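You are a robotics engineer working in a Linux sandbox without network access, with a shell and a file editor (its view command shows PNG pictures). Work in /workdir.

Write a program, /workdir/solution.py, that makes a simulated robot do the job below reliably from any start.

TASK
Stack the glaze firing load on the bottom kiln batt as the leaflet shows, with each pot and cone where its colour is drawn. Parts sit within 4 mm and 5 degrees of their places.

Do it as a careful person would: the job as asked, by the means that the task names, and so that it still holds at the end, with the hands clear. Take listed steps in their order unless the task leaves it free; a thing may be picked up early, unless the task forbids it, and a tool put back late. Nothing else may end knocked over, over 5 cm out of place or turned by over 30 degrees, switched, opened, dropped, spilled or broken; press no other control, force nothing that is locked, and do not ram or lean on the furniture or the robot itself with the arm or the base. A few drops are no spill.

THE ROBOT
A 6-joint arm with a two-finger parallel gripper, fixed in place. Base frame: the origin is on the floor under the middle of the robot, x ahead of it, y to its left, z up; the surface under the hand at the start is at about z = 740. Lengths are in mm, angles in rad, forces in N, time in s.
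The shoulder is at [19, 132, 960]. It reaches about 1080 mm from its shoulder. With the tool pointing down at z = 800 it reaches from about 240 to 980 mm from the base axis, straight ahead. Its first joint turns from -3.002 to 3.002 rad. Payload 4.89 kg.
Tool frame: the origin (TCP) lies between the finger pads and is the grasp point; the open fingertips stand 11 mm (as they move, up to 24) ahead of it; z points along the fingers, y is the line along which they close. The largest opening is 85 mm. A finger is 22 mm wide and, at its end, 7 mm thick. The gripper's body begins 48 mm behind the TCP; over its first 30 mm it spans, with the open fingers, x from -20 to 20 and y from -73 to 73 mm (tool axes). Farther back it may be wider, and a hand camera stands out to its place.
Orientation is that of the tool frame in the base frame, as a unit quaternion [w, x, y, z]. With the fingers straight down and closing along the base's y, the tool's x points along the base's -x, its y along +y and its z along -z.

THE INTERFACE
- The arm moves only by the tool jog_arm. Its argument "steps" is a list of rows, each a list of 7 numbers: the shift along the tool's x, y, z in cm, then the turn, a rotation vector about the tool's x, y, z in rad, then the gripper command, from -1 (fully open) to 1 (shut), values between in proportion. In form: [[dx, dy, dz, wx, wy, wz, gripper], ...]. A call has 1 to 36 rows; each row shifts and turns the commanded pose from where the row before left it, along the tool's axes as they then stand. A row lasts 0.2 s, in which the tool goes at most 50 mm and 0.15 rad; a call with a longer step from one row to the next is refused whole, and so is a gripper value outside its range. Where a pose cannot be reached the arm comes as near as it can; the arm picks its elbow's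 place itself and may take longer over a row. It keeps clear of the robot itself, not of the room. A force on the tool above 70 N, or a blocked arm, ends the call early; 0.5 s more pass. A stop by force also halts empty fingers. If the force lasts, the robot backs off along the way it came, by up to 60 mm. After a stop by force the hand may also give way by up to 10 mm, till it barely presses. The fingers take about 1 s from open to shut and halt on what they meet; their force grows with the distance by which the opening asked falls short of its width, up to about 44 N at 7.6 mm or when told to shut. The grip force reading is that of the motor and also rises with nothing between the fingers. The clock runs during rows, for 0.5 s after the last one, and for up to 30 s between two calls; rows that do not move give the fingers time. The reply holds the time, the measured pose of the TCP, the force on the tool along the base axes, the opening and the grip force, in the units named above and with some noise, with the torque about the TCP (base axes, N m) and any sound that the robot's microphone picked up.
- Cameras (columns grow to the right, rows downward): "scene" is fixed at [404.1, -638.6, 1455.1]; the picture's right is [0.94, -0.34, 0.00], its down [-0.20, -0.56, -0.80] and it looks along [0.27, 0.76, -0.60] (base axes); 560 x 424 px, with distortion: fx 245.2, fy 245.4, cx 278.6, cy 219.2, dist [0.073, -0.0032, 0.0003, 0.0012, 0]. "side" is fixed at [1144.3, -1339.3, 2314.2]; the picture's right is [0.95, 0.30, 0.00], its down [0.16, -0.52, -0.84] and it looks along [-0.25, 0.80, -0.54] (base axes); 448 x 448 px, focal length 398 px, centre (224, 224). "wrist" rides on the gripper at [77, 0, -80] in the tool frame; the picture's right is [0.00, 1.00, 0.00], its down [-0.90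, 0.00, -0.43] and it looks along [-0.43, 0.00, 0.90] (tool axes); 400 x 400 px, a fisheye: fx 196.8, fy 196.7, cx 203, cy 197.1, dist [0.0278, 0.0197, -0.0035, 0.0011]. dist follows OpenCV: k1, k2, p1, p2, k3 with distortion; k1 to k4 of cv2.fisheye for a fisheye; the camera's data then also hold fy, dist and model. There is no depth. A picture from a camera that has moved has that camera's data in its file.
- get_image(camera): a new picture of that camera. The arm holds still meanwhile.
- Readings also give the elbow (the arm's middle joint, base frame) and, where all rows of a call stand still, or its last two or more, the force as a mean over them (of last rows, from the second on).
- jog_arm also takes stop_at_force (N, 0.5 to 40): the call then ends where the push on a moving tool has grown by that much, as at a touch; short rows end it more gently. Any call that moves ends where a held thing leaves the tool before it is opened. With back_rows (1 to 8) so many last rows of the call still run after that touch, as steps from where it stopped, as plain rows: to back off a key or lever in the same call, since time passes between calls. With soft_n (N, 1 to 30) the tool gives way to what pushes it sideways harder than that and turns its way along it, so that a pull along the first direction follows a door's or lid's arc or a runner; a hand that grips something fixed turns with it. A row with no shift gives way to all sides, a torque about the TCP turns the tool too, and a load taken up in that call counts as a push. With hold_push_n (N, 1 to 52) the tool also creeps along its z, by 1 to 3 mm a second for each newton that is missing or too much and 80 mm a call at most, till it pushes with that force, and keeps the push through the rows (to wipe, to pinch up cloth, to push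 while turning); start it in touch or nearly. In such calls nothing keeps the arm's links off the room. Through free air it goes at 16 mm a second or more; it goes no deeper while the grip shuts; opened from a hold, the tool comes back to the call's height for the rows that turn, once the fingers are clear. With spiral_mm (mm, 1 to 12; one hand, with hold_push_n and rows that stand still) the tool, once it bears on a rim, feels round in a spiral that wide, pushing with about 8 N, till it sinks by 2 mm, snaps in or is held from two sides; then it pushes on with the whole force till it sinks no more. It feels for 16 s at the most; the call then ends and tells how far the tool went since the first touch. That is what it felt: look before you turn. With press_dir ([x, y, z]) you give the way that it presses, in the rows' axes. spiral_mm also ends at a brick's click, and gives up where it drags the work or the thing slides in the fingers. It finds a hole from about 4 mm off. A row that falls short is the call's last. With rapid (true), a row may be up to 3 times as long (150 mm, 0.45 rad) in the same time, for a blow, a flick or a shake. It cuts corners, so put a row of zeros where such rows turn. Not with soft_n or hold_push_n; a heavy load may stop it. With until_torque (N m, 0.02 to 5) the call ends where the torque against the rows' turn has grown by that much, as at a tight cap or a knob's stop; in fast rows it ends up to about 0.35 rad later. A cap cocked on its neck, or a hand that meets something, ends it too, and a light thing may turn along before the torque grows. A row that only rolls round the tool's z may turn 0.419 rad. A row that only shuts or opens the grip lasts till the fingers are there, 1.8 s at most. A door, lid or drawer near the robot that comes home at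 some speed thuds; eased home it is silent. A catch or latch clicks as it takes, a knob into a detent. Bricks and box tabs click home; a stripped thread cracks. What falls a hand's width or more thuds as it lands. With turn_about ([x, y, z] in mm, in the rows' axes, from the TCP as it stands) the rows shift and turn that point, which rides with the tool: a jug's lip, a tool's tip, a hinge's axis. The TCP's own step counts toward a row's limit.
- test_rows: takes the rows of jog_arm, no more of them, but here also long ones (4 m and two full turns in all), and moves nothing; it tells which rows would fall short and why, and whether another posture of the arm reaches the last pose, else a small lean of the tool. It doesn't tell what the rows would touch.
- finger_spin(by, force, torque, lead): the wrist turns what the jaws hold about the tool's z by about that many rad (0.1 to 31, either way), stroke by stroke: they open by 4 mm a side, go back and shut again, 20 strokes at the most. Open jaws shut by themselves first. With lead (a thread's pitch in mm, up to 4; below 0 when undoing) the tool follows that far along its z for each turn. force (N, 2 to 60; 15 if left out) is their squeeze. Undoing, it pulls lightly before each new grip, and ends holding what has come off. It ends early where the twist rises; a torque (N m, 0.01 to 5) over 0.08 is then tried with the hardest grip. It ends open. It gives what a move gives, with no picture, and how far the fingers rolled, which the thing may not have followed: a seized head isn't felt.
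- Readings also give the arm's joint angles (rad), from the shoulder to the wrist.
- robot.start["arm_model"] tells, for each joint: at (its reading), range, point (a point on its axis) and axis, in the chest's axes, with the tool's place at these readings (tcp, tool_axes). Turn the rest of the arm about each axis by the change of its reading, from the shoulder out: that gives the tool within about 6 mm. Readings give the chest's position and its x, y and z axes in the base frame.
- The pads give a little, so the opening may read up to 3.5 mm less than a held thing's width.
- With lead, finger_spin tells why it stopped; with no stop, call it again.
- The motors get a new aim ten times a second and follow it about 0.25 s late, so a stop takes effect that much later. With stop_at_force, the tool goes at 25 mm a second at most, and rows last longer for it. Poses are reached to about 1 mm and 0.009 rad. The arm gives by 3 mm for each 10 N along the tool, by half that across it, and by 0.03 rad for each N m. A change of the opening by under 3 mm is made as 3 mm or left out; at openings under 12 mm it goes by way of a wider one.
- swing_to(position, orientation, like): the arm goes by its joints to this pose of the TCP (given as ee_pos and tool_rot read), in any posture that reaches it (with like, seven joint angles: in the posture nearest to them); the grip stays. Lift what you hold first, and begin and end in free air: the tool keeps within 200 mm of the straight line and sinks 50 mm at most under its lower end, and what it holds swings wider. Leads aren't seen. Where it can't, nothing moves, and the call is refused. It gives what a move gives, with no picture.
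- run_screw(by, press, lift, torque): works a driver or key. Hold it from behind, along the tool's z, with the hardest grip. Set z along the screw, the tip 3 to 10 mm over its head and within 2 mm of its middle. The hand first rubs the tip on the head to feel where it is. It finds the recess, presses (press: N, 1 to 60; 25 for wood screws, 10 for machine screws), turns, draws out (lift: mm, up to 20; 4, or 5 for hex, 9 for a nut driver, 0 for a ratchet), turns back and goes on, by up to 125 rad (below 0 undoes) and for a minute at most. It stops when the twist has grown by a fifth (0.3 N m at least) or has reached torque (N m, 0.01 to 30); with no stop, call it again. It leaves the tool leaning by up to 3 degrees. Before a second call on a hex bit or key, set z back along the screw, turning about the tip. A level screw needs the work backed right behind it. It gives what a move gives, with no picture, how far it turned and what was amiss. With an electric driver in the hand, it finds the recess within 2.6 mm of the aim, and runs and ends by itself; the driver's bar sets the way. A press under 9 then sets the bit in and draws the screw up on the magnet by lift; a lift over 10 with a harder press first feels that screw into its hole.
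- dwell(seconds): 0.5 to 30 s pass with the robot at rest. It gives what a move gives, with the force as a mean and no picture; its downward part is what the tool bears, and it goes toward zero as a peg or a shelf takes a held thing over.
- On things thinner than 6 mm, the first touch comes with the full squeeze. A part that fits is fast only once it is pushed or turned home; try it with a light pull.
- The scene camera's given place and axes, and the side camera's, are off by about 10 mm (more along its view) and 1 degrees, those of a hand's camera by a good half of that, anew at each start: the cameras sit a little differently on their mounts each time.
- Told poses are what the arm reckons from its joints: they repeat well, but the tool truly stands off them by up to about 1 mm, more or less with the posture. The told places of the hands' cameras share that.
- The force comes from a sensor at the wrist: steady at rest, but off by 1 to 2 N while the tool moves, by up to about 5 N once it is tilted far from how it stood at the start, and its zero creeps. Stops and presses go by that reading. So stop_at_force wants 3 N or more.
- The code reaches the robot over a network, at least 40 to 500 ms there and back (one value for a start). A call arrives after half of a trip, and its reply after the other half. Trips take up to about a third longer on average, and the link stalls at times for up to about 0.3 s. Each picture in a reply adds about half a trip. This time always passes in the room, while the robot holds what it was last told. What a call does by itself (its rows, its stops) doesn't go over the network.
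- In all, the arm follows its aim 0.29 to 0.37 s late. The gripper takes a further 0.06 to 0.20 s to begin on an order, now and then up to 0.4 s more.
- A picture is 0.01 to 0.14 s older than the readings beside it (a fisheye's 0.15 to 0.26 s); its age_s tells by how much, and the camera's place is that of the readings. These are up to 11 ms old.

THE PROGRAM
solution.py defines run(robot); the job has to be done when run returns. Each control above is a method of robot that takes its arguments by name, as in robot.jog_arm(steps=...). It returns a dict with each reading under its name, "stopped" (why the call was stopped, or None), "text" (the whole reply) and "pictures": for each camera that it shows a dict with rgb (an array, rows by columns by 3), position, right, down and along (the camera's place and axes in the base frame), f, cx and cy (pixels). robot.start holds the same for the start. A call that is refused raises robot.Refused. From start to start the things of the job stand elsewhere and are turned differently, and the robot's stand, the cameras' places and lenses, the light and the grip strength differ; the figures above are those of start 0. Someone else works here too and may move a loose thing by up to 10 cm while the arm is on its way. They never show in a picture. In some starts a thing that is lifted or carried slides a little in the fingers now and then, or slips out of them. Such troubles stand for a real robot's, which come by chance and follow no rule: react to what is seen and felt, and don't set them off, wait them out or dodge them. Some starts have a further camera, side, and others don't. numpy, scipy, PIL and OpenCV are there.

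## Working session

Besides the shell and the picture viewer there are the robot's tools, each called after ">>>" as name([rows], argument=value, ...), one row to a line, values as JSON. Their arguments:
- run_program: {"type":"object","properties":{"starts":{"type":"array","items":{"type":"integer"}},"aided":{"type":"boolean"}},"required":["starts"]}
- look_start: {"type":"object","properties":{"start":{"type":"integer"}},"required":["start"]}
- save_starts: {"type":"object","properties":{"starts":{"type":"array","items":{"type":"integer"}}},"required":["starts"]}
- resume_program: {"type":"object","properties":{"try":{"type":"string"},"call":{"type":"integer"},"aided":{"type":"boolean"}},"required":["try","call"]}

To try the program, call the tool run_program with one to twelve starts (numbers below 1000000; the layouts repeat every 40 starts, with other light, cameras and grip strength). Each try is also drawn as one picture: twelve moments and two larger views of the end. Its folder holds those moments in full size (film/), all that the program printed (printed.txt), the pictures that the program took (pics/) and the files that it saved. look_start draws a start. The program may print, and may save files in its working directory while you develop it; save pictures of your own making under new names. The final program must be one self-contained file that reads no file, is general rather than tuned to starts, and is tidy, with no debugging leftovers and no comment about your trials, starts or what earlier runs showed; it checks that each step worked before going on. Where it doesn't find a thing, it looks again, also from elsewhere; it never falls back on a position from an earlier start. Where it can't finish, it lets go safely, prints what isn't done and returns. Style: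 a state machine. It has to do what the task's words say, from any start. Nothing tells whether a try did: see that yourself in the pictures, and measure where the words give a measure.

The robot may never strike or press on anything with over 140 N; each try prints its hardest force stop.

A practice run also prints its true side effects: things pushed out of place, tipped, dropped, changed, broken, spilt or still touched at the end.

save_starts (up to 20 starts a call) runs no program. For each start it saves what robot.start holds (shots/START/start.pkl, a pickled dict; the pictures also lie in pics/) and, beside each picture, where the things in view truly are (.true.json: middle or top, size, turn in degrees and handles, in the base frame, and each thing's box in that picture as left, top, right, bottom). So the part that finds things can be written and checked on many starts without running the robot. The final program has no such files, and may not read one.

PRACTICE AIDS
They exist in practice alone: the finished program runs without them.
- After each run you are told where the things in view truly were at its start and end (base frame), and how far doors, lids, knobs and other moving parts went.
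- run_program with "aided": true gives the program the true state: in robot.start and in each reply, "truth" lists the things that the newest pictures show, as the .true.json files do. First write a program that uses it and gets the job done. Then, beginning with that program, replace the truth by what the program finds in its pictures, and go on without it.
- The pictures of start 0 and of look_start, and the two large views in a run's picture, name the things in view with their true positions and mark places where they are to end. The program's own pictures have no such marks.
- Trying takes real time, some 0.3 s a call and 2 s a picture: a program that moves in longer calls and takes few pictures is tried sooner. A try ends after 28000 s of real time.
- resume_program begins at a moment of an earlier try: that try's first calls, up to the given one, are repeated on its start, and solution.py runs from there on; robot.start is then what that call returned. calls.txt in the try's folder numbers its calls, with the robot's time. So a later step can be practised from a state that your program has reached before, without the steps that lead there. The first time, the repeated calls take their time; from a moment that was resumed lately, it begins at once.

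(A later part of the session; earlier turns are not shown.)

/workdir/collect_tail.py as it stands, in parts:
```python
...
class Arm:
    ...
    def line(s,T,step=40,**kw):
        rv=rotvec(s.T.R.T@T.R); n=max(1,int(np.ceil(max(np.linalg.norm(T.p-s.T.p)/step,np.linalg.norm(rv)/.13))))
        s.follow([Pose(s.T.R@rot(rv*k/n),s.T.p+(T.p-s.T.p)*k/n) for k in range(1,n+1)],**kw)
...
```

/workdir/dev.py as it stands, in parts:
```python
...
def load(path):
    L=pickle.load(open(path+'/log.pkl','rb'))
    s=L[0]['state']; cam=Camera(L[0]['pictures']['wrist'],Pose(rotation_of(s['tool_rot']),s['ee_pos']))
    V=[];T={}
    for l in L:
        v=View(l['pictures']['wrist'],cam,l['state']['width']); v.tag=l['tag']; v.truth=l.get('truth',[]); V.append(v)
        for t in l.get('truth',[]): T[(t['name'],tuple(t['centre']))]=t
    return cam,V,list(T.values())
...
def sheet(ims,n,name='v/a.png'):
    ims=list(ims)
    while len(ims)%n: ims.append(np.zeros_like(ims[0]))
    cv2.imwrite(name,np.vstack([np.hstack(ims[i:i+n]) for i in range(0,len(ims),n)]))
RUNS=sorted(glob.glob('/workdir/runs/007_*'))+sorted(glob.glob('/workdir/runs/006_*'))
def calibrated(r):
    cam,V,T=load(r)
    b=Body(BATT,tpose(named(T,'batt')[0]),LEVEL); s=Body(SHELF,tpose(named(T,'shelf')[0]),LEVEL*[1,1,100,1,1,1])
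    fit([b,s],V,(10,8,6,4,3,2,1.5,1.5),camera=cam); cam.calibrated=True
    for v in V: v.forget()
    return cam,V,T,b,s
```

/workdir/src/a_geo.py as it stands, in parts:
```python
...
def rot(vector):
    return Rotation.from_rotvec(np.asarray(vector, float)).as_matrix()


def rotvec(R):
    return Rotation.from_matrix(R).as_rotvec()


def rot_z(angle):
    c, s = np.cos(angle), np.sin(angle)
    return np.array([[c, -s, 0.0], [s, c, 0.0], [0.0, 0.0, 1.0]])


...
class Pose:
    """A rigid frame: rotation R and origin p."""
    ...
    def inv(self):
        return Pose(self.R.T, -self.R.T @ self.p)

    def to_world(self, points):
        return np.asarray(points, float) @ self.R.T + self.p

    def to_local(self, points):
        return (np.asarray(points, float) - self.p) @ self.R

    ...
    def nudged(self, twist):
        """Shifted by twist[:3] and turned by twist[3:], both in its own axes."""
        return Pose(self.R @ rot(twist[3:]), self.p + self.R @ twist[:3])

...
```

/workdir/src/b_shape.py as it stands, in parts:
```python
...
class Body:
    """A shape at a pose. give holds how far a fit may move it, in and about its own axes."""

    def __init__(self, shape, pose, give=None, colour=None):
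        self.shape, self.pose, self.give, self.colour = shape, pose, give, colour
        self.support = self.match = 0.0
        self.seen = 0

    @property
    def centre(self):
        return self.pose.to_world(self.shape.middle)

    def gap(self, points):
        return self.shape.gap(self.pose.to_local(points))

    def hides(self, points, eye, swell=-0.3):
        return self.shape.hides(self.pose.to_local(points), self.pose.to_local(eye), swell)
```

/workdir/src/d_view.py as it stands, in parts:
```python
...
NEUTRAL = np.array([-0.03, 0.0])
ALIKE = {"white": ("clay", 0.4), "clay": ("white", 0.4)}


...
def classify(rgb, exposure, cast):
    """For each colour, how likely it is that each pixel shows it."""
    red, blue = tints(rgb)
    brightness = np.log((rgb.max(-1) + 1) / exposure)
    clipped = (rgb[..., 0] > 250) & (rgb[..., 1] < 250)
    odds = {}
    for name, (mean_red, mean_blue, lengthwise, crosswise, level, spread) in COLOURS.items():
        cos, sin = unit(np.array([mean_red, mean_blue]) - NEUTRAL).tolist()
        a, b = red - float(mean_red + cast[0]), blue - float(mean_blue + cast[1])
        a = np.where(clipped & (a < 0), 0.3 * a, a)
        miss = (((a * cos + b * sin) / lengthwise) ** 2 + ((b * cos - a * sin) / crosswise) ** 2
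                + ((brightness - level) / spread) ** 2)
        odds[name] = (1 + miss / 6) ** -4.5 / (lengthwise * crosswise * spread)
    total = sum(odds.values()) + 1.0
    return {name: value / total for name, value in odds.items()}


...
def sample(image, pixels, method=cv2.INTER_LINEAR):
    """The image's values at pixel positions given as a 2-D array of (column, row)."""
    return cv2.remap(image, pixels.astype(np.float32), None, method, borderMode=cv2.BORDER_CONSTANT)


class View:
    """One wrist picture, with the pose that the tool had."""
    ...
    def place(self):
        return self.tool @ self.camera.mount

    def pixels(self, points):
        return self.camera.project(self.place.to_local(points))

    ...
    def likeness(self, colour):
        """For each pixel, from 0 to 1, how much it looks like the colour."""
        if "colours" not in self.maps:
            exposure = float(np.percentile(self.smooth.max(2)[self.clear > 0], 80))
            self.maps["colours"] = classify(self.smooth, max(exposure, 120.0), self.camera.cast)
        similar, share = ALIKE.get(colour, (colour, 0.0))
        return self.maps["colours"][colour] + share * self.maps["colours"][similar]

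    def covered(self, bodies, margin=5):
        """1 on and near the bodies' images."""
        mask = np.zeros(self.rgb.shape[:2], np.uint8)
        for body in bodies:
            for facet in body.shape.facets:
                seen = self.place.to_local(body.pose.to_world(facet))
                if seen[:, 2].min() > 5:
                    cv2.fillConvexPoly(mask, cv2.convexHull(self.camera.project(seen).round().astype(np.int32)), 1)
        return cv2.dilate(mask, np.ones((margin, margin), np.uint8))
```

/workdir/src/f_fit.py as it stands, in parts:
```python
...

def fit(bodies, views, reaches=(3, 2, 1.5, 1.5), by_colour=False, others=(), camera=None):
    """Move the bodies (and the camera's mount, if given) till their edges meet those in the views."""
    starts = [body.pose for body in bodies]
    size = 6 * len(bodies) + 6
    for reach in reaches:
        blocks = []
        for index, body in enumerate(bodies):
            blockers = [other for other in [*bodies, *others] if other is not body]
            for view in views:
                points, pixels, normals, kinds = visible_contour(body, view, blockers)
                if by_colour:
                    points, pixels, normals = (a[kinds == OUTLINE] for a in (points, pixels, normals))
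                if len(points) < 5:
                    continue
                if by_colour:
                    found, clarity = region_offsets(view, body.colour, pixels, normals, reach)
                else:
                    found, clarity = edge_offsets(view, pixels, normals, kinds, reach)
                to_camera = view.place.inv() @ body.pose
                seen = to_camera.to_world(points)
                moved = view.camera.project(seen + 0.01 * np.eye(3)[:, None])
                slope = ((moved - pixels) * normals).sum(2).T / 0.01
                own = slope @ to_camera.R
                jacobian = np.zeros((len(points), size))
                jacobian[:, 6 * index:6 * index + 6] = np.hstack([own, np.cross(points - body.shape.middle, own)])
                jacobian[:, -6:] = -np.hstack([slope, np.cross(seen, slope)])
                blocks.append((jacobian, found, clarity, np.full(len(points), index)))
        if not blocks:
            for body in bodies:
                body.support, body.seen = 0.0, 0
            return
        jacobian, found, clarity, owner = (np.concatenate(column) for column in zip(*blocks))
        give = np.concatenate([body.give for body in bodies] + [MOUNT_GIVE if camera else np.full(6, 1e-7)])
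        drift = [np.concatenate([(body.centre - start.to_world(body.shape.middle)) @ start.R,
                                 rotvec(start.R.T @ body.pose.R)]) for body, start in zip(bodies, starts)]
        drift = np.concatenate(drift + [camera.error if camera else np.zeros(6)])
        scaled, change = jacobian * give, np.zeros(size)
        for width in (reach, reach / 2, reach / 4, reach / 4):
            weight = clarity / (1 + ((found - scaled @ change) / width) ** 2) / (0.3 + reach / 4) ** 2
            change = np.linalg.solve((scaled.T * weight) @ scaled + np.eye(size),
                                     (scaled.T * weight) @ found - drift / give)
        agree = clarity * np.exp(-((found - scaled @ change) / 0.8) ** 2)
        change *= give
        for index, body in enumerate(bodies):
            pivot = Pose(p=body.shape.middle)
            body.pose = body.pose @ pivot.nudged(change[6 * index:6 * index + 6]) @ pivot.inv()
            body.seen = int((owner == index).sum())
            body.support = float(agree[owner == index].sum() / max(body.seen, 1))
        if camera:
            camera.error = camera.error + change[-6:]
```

View /workdir/v/a.png

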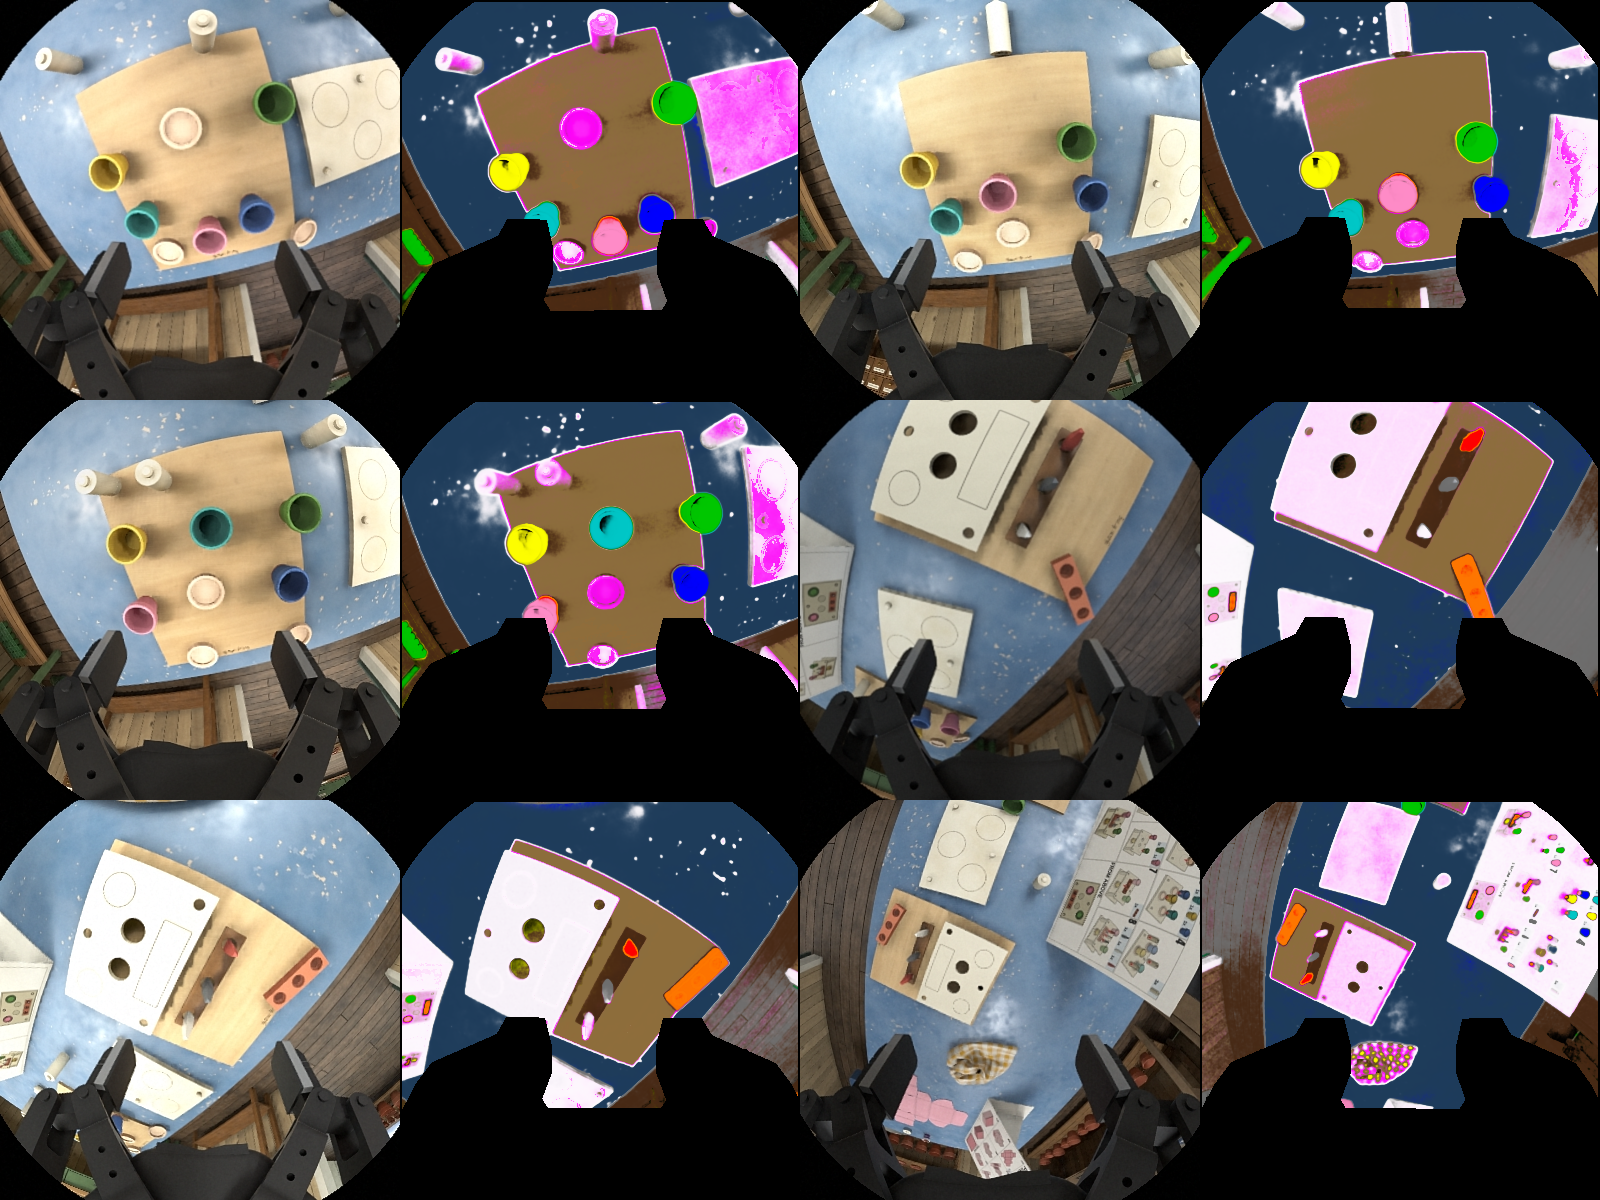

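```bash
cd /workdir; python3 - <<'E'
s=open('src/d_view.py').read()
s=s.replace('''ALIKE = {"white": ("clay", 0.4), "clay": ("white", 0.4)}\n''','')
s=s.replace('''    return {name: value / total for name, value in odds.items()}''','''    odds["white"] += odds.pop("clay")
    return {name: value / total for name, value in odds.items()}''')
s=s.replace('''        similar, share = ALIKE.get(colour, (colour, 0.0))
        return self.maps["colours"][colour] + share * self.maps["colours"][similar]
''','''        return self.maps["colours"][colour]
''')
s=s[:s.index('    def covered')]+'''    def covered(self, bodies, margin=5):
        """1 on and near the bodies' images."""
        mask = np.zeros(self.rgb.shape[:2], np.uint8)
        for body in bodies:
            outline = self.pixels(body.pose.to_world(np.vstack([body.shape.corners, body.shape.points])))
            cv2.fillConvexPoly(mask, cv2.convexHull(outline.round().astype(np.int32)), 1)
        return cv2.dilate(mask, np.ones((margin, margin), np.uint8))
'''
open('src/d_view.py','w').write(s)

s=open('src/f_fit.py').read()
s=s.replace('''def fit(bodies, views, reaches=(3, 2, 1.5, 1.5), by_colour=False, others=(), camera=None):
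    """Move the bodies (and the camera's mount, if given) till their edges meet those in the views."""
    starts = [body.pose for body in bodies]
''','''def fit(bodies, views, reaches=(3, 2, 1.5, 1.5), by_colour=False, others=(), camera=None, axes=np.eye(3)):
    """Move the bodies (and the camera's mount, if given) till their edges meet those in the views.

    Each body's give says how far it may shift along and turn about the axes.
    """
    starts = [(body.centre, body.pose.R) for body in bodies]
''')
s=s.replace('''                to_camera = view.place.inv() @ body.pose
                seen = to_camera.to_world(points)
''','''                place, world = view.place, body.pose.to_world(points)
                seen = place.to_local(world)
''')
s=s.replace('''                own = slope @ to_camera.R
''','''                own = slope @ place.R.T @ axes
''')
s=s.replace("np.cross(points - body.shape.middle, own)","np.cross((world - body.centre) @ axes, own)")
s=s.replace('''        drift = [np.concatenate([(body.centre - start.to_world(body.shape.middle)) @ start.R,
                                 rotvec(start.R.T @ body.pose.R)]) for body, start in zip(bodies, starts)]
''','''        drift = [np.concatenate([(body.centre - centre) @ axes, rotvec(body.pose.R @ R.T) @ axes])
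                 for body, (centre, R) in zip(bodies, starts)]
''')
s=s.replace('''            pivot = Pose(p=body.shape.middle)
            body.pose = body.pose @ pivot.nudged(change[6 * index:6 * index + 6]) @ pivot.inv()
''','''            pivot = Pose(axes, body.centre)
            body.pose = pivot.nudged(change[6 * index:6 * index + 6]) @ pivot.inv() @ body.pose
''')
open('src/f_fit.py','w').write(s)
s=open('src/b_shape.py').read()
s=s.replace('''"""A shape at a pose. give holds how far a fit may move it, in and about its own axes."""''','''"""A shape at a pose, with how far a fit may move it and how well the last fit went."""''')
open('src/b_shape.py','w').write(s)
E
python3 - <<'E'
import pickle
L=pickle.load(open('/workdir/runs/005_start0/log.pkl','rb'))
print(len(L),L[0].keys())
for i,l in enumerate(L): print(i,l.get('tag'),l['pictures']['wrist']['position'] if 'wrist' in l['pictures'] else list(l['pictures']))
E
cat cam.py | head -30; python3 -c "import numpy as np; print(np.load('cal0.npy'))"
```

```text
16 dict_keys(['stopped', 'text', 'taken', 'pictures', 'state'])
0 None [ 609.1 -120.6 1083.6]
1 None [ 564.3  -55.5 1065. ]
2 None [ 567.2   53.3 1066.7]
3 None [ 571.1  153.6 1066. ]
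4 None [608.6 151.4 988.3]
5 None [603.9  52.5 990.3]
6 None [601.1 -58.3 989.5]
7 None [ 600.1 -112.6  989.1]
8 None [ 620.1 -103.1  971.8]
9 None [629.3 106.  969.4]
10 None [745.9 333.8 950.1]
11 None [ 810.   345.4 1030.8]
12 None [623.2 336.9 956.8]
13 None [692.7  34.6 920.2]
14 None [ 660.  -231.9  898.4]
15 None [ 562.8 -173.9  952.8]
import numpy as np, cv2, pickle
def camR(p): return np.column_stack([p['right'],p['down'],p['along']])
def project(p,X):
    X=np.asarray(X,float); c=(X-p['position'])@camR(p)
    if p.get('model')=='fisheye':
        r=np.hypot(c[...,0],c[...,1])+1e-9; th=np.arctan2(r,c[...,2]); k=p['dist']; t2=th*th
        d=th*(1+t2*(k[0]+t2*(k[1]+t2*(k[2]+t2*k[3]))))/r
        return np.stack([p['f']*d*c[...,0]+p['cx'],p['fy']*d*c[...,1]+p['cy']],-1)
    x=c[...,0]/c[...,2]; y=c[...,1]/c[...,2]
    k=p.get('dist',np.zeros(5)); r2=x*x+y*y; s=1+r2*(k[0]+r2*(k[1]+r2*k[4]))
    xd=x*s+2*k[2]*x*y+k[3]*(r2+2*x*x); yd=y*s+k[2]*(r2+2*y*y)+2*k[3]*x*y
    return np.stack([p['f']*xd+p['cx'],p.get('fy',p['f'])*yd+p['cy']],-1)
def ray(p,uv):
    uv=np.asarray(uv,float); x=(uv[...,0]-p['cx'])/p['f']; y=(uv[...,1]-p['cy'])/p['fy']
    d=np.hypot(x,y)+1e-9; th=d.copy(); k=p['dist']
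    for i in range(12):
        t2=th*th; th=d/(1+t2*(k[0]+t2*(k[1]+t2*(k[2]+t2*k[3]))))
    c=np.stack([np.sin(th)*x/d,np.sin(th)*y/d,np.cos(th)],-1)
    return c@camR(p).T
def onz(p,uv,z):
    r=ray(p,uv); return p['position']+r*((z-p['position'][2])/r[...,2])[...,None]
def tri(obs):
    A=np.zeros((3,3));b=np.zeros(3)
    for p,uv in obs:
        r=ray(p,uv);M=np.eye(3)-np.outer(r,r);A+=M;b+=M@p['position']
    return np.linalg.solve(A,b)
def rect(p,o,u,v,w,h,s):
    gx,gy=np.meshgrid(np.arange(int(w*s))/s,np.arange(int(h*s))/s)
    uv=project(p,np.asarray(o)+gx[...,None]*u+gy[...,None]*v).astype(np.float32)
    return cv2.remap(p['rgb'],uv[...,0],uv[...,1],cv2.INTER_CUBIC)
[ 1.16783387e+00 -1.06068838e+00  9.54535324e+00 -3.98095439e-03
 -2.10607096e-03  1.14886209e-02  0.00000000e+00  0.00000000e+00
  0.00000000e+00]
```

```bash
cd /workdir; cat > t.py <<'E'
from dev import *
from scipy.optimize import minimize
cam,V,T=load('runs/005_start0')
cam0,V0,T0,b,s=calibrated(RUNS[0]); print(cam0.error,cam.told_mount.p,cam0.told_mount.p)
cam.told_mount=cam0.told_mount; 
L=pickle.load(open('runs/005_start0/log.pkl','rb')); V=[View(l['pictures']['wrist'],cam0,85) for l in L]
def pose(p): return Pose(rot_z(p[3])@rot([p[4],0,0]),p[:3])
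p0=np.array([555.5,60,742,np.arctan2(434,15),np.radians(64)])
def grid(sc,m=0): 
    gx,gy=np.meshgrid(np.arange(-216-m,216+m,1/sc),np.arange(307+m,-m,-1/sc)); return np.dstack([gx,gy,0*gx])
def rect(v,P,G):
    px=v.pixels(P.to_world(G)); w=sample(v.clear,px)
    d=v.place.p-P.to_world(G); n=np.linalg.norm(d,axis=2); w=w*((d@P.R[:,2])/n**3*200**2).clip(0)**3
    return sample(v.rgb,px,cv2.INTER_CUBIC),w.astype(np.float32)
G=grid(.7,-8)
def cost(x):
    P=pose(p0).nudged(np.array([0,0,x[0],x[1]*.01,x[2]*.01,0])); I=[];W=[]
    for v in V[1:10]:
        im,w=rect(v,P,G); g=np.log(im.mean(2).clip(0)+10); g=cv2.GaussianBlur(g,(0,0),.8)-cv2.GaussianBlur(g,(0,0),4); I.append(g); W.append(cv2.erode(w,np.ones((9,9)))**.33)
    I=np.array(I);W=np.array(W); m=(I*W).sum(0)/(W.sum(0)+1e-6)
    return (W*(I-m)**2).sum()/(W*I**2).sum()
r=minimize(cost,[0,0,0],method='Nelder-Mead',options=dict(initial_simplex=np.vstack([[0,0,0],np.diag([4,2,2])]),xatol=.02,fatol=1e-4)); print(r.x,r.fun)
x=r.x; P=pose(p0).nudged(np.array([0,0,x[0],x[1]*.01,x[2]*.01,0])); print(P.R,P.p,np.degrees(P.tilt))
G=grid(3,20); S=0;W=0
for v in V[1:10]:
    im,w=rect(v,P,G); im=im/np.percentile(im[w>w.max()*.3],75)*220; S=S+im*w[...,None]**2; W=W+w**2
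im=(S/(W[...,None]+1e-12)).clip(0,255).astype(np.uint8)[:,:,::-1].copy()
for u in range(-220,221,20): X=int((u+236)*3); cv2.line(im,(X,0),(X,12),(0,0,255)); cv2.putText(im,str(u),(X-12,24),0,.4,(0,0,255))
for u in range(0,321,20): Y=int((327-u)*3); cv2.line(im,(0,Y),(12,Y),(0,0,255)); cv2.putText(im,str(u),(14,Y+4),0,.4,(0,0,255))
cv2.imwrite('v/a.png',im); pickle.dump((P.R,P.p,im),open('leaf0.pkl','wb'))
E
python3 t.py
```

```text
Traceback (most recent call last):
  File "/workdir/t.py", line 3, in <module>
    cam,V,T=load('runs/005_start0')
            ~~~~^^^^^^^^^^^^^^^^^^^
  File "/workdir/dev.py", line 11, in load
    v=View(l['pictures']['wrist'],cam,l['state']['width']); v.tag=l['tag']; v.truth=l.get('truth',[]); V.append(v)
                                                                  ~^^^^^^^
KeyError: 'tag'
```

View /workdir/v/a.png

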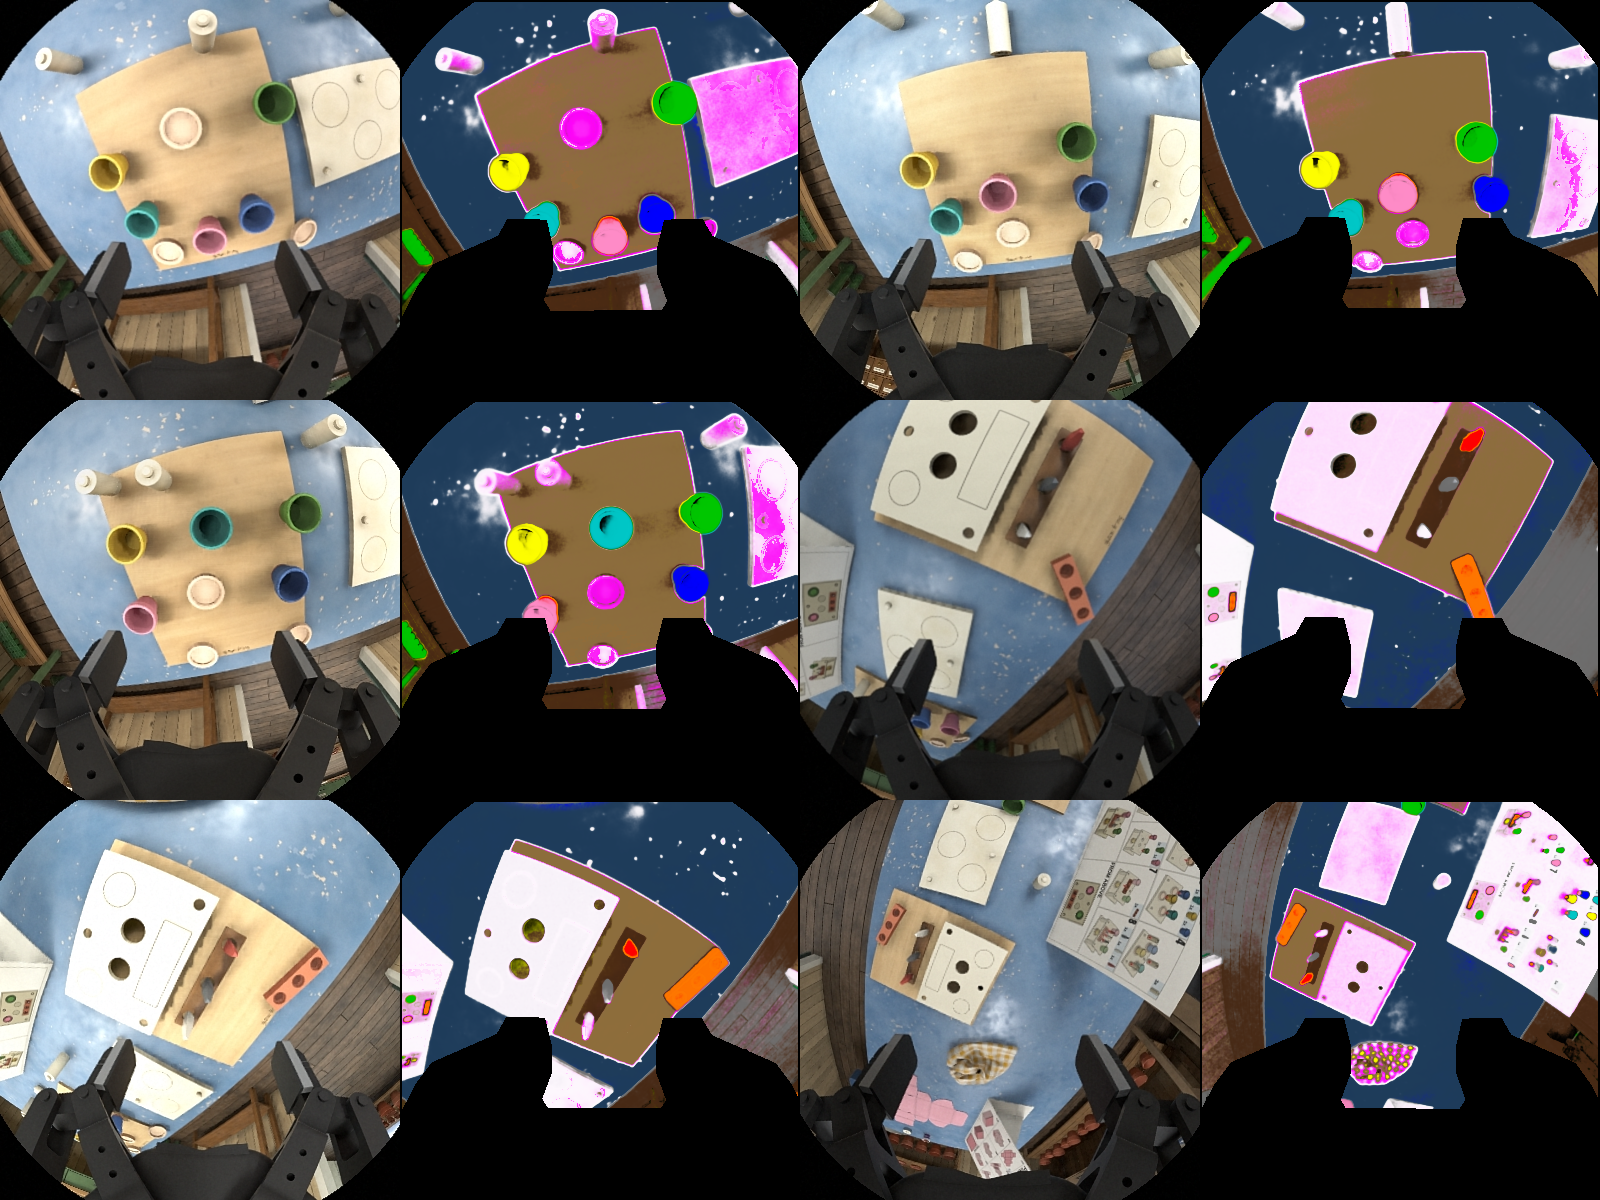

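```bash
cd /workdir; sed -i "s/v.tag=l\['tag'\]/v.tag=l.get('tag')/" dev.py; python3 t.py
```

```text
[ 0.93486332 -1.74920739  9.38690532 -0.00554853 -0.00221873  0.01138619] [ 77.59554935  -0.04443213 -79.53325561] [ 77.38491674  -1.04089604 -79.09204256]
[ 6.11495295 -7.13069302 -0.20223179] 0.05276110768318176
[[ 0.03632496 -0.5009914   0.8646896 ]
 [ 0.99933958  0.01738749 -0.0319074 ]
 [ 0.00095055  0.86527758  0.50129214]] [560.99280358  59.81015656 744.68061894] 59.91447604693263
```

View /workdir/v/a.png

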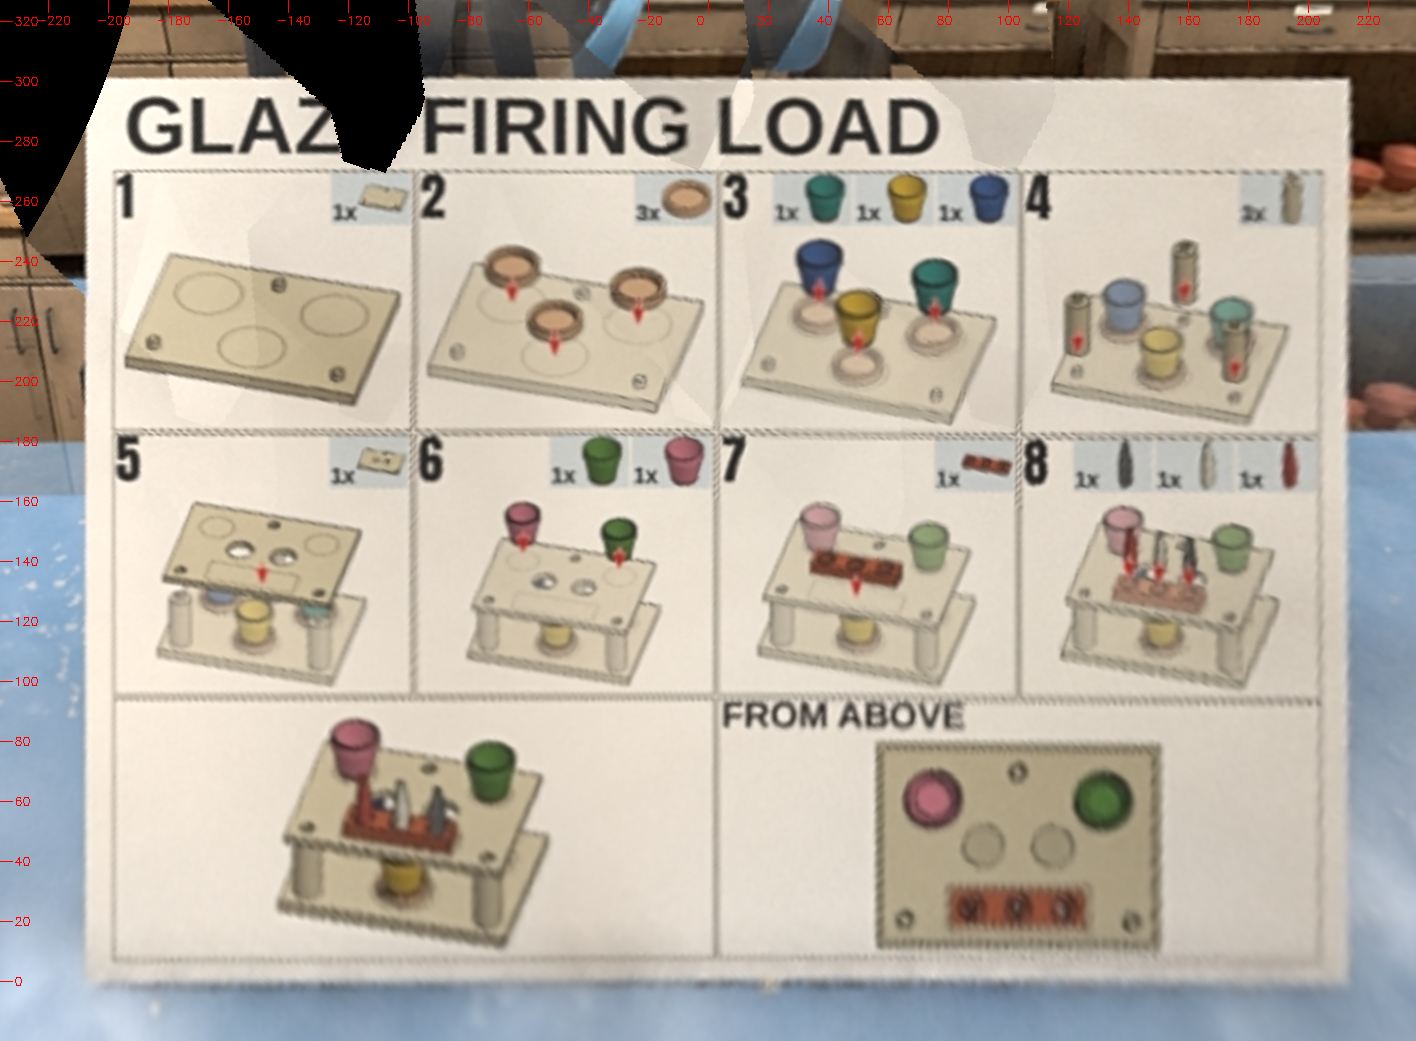

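```bash
cd /workdir; ls runs/004_start0 runs/005_start0 runs/002_start1| head -40; grep -n -i -B1 -A3 "block" runs/00[245]*/printed.txt runs/00[245]*/calls.txt | cut -c1-420 | head -30
cat > t.py <<'E'
from dev import *
ims=[]
for r,i in [(0,0),(0,2),(0,3),(0,5),(2,2),(2,3)]:
    cam,V,T=load(RUNS[r]); ims.append(cv2.resize(V[i].rgb[:,:,::-1].astype(np.uint8),None,fx=1.3,fy=1.3,interpolation=cv2.INTER_CUBIC))
sheet(ims,3)
E
python3 t.py
```

```text
runs/002_start1:
pics

runs/004_start0:
calls.txt
film
film.png
log.pkl
pics
printed.txt
solution.py

runs/005_start0:
calls.txt
film
film.png
log.pkl
pics
printed.txt
solution.py
runs/005_start0/printed.txt-20-move [922.4 353.  950. ] -> [884.5, 345.9, 951.1] None [0.246, 1.264, 0.0, 0.038, 1.307, 1.569, 0.248] [-0.6, -0.4, 0.1] 85.1 36.9
runs/005_start0/printed.txt:21:move [922.4 353.  830.3] -> [887.6, 346.5, 952.4] stopped in row 3: the arm was blocked (upper arm on something outside); the commanded pose is now the measured one [0.246, 1.271, 0.0, 0.026, 1.312, 1.567, 0.246] [0.1, -0.7, -0.2] 85.1 38.8
runs/005_start0/printed.txt-22-move [922.4 353.  950. ] -> [887.8, 346.6, 954.8] None [0.246, 1.269, 0.0, 0.023, 1.312, 1.567, 0.246] [-0.3, -0.3, 0.1] 85.1 40.0
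runs/005_start0/printed.txt-23-move [699.4 337.  950. ] -> [700.0, 336.9, 947.5] None [0.298, 0.597, 0.0, 1.292, 1.887, 1.571, 0.3] [-0.2, 0.4, 0.7] 85.1 41.9
runs/005_start0/printed.txt-24-move [699.4 337.  877.3] -> [699.5, 337.0, 877.2] None [0.298, 0.661, 0.0, 1.374, 2.032, 1.571, 0.3] [-0.1, 0.0, 0.3] 85.1 43.1
```

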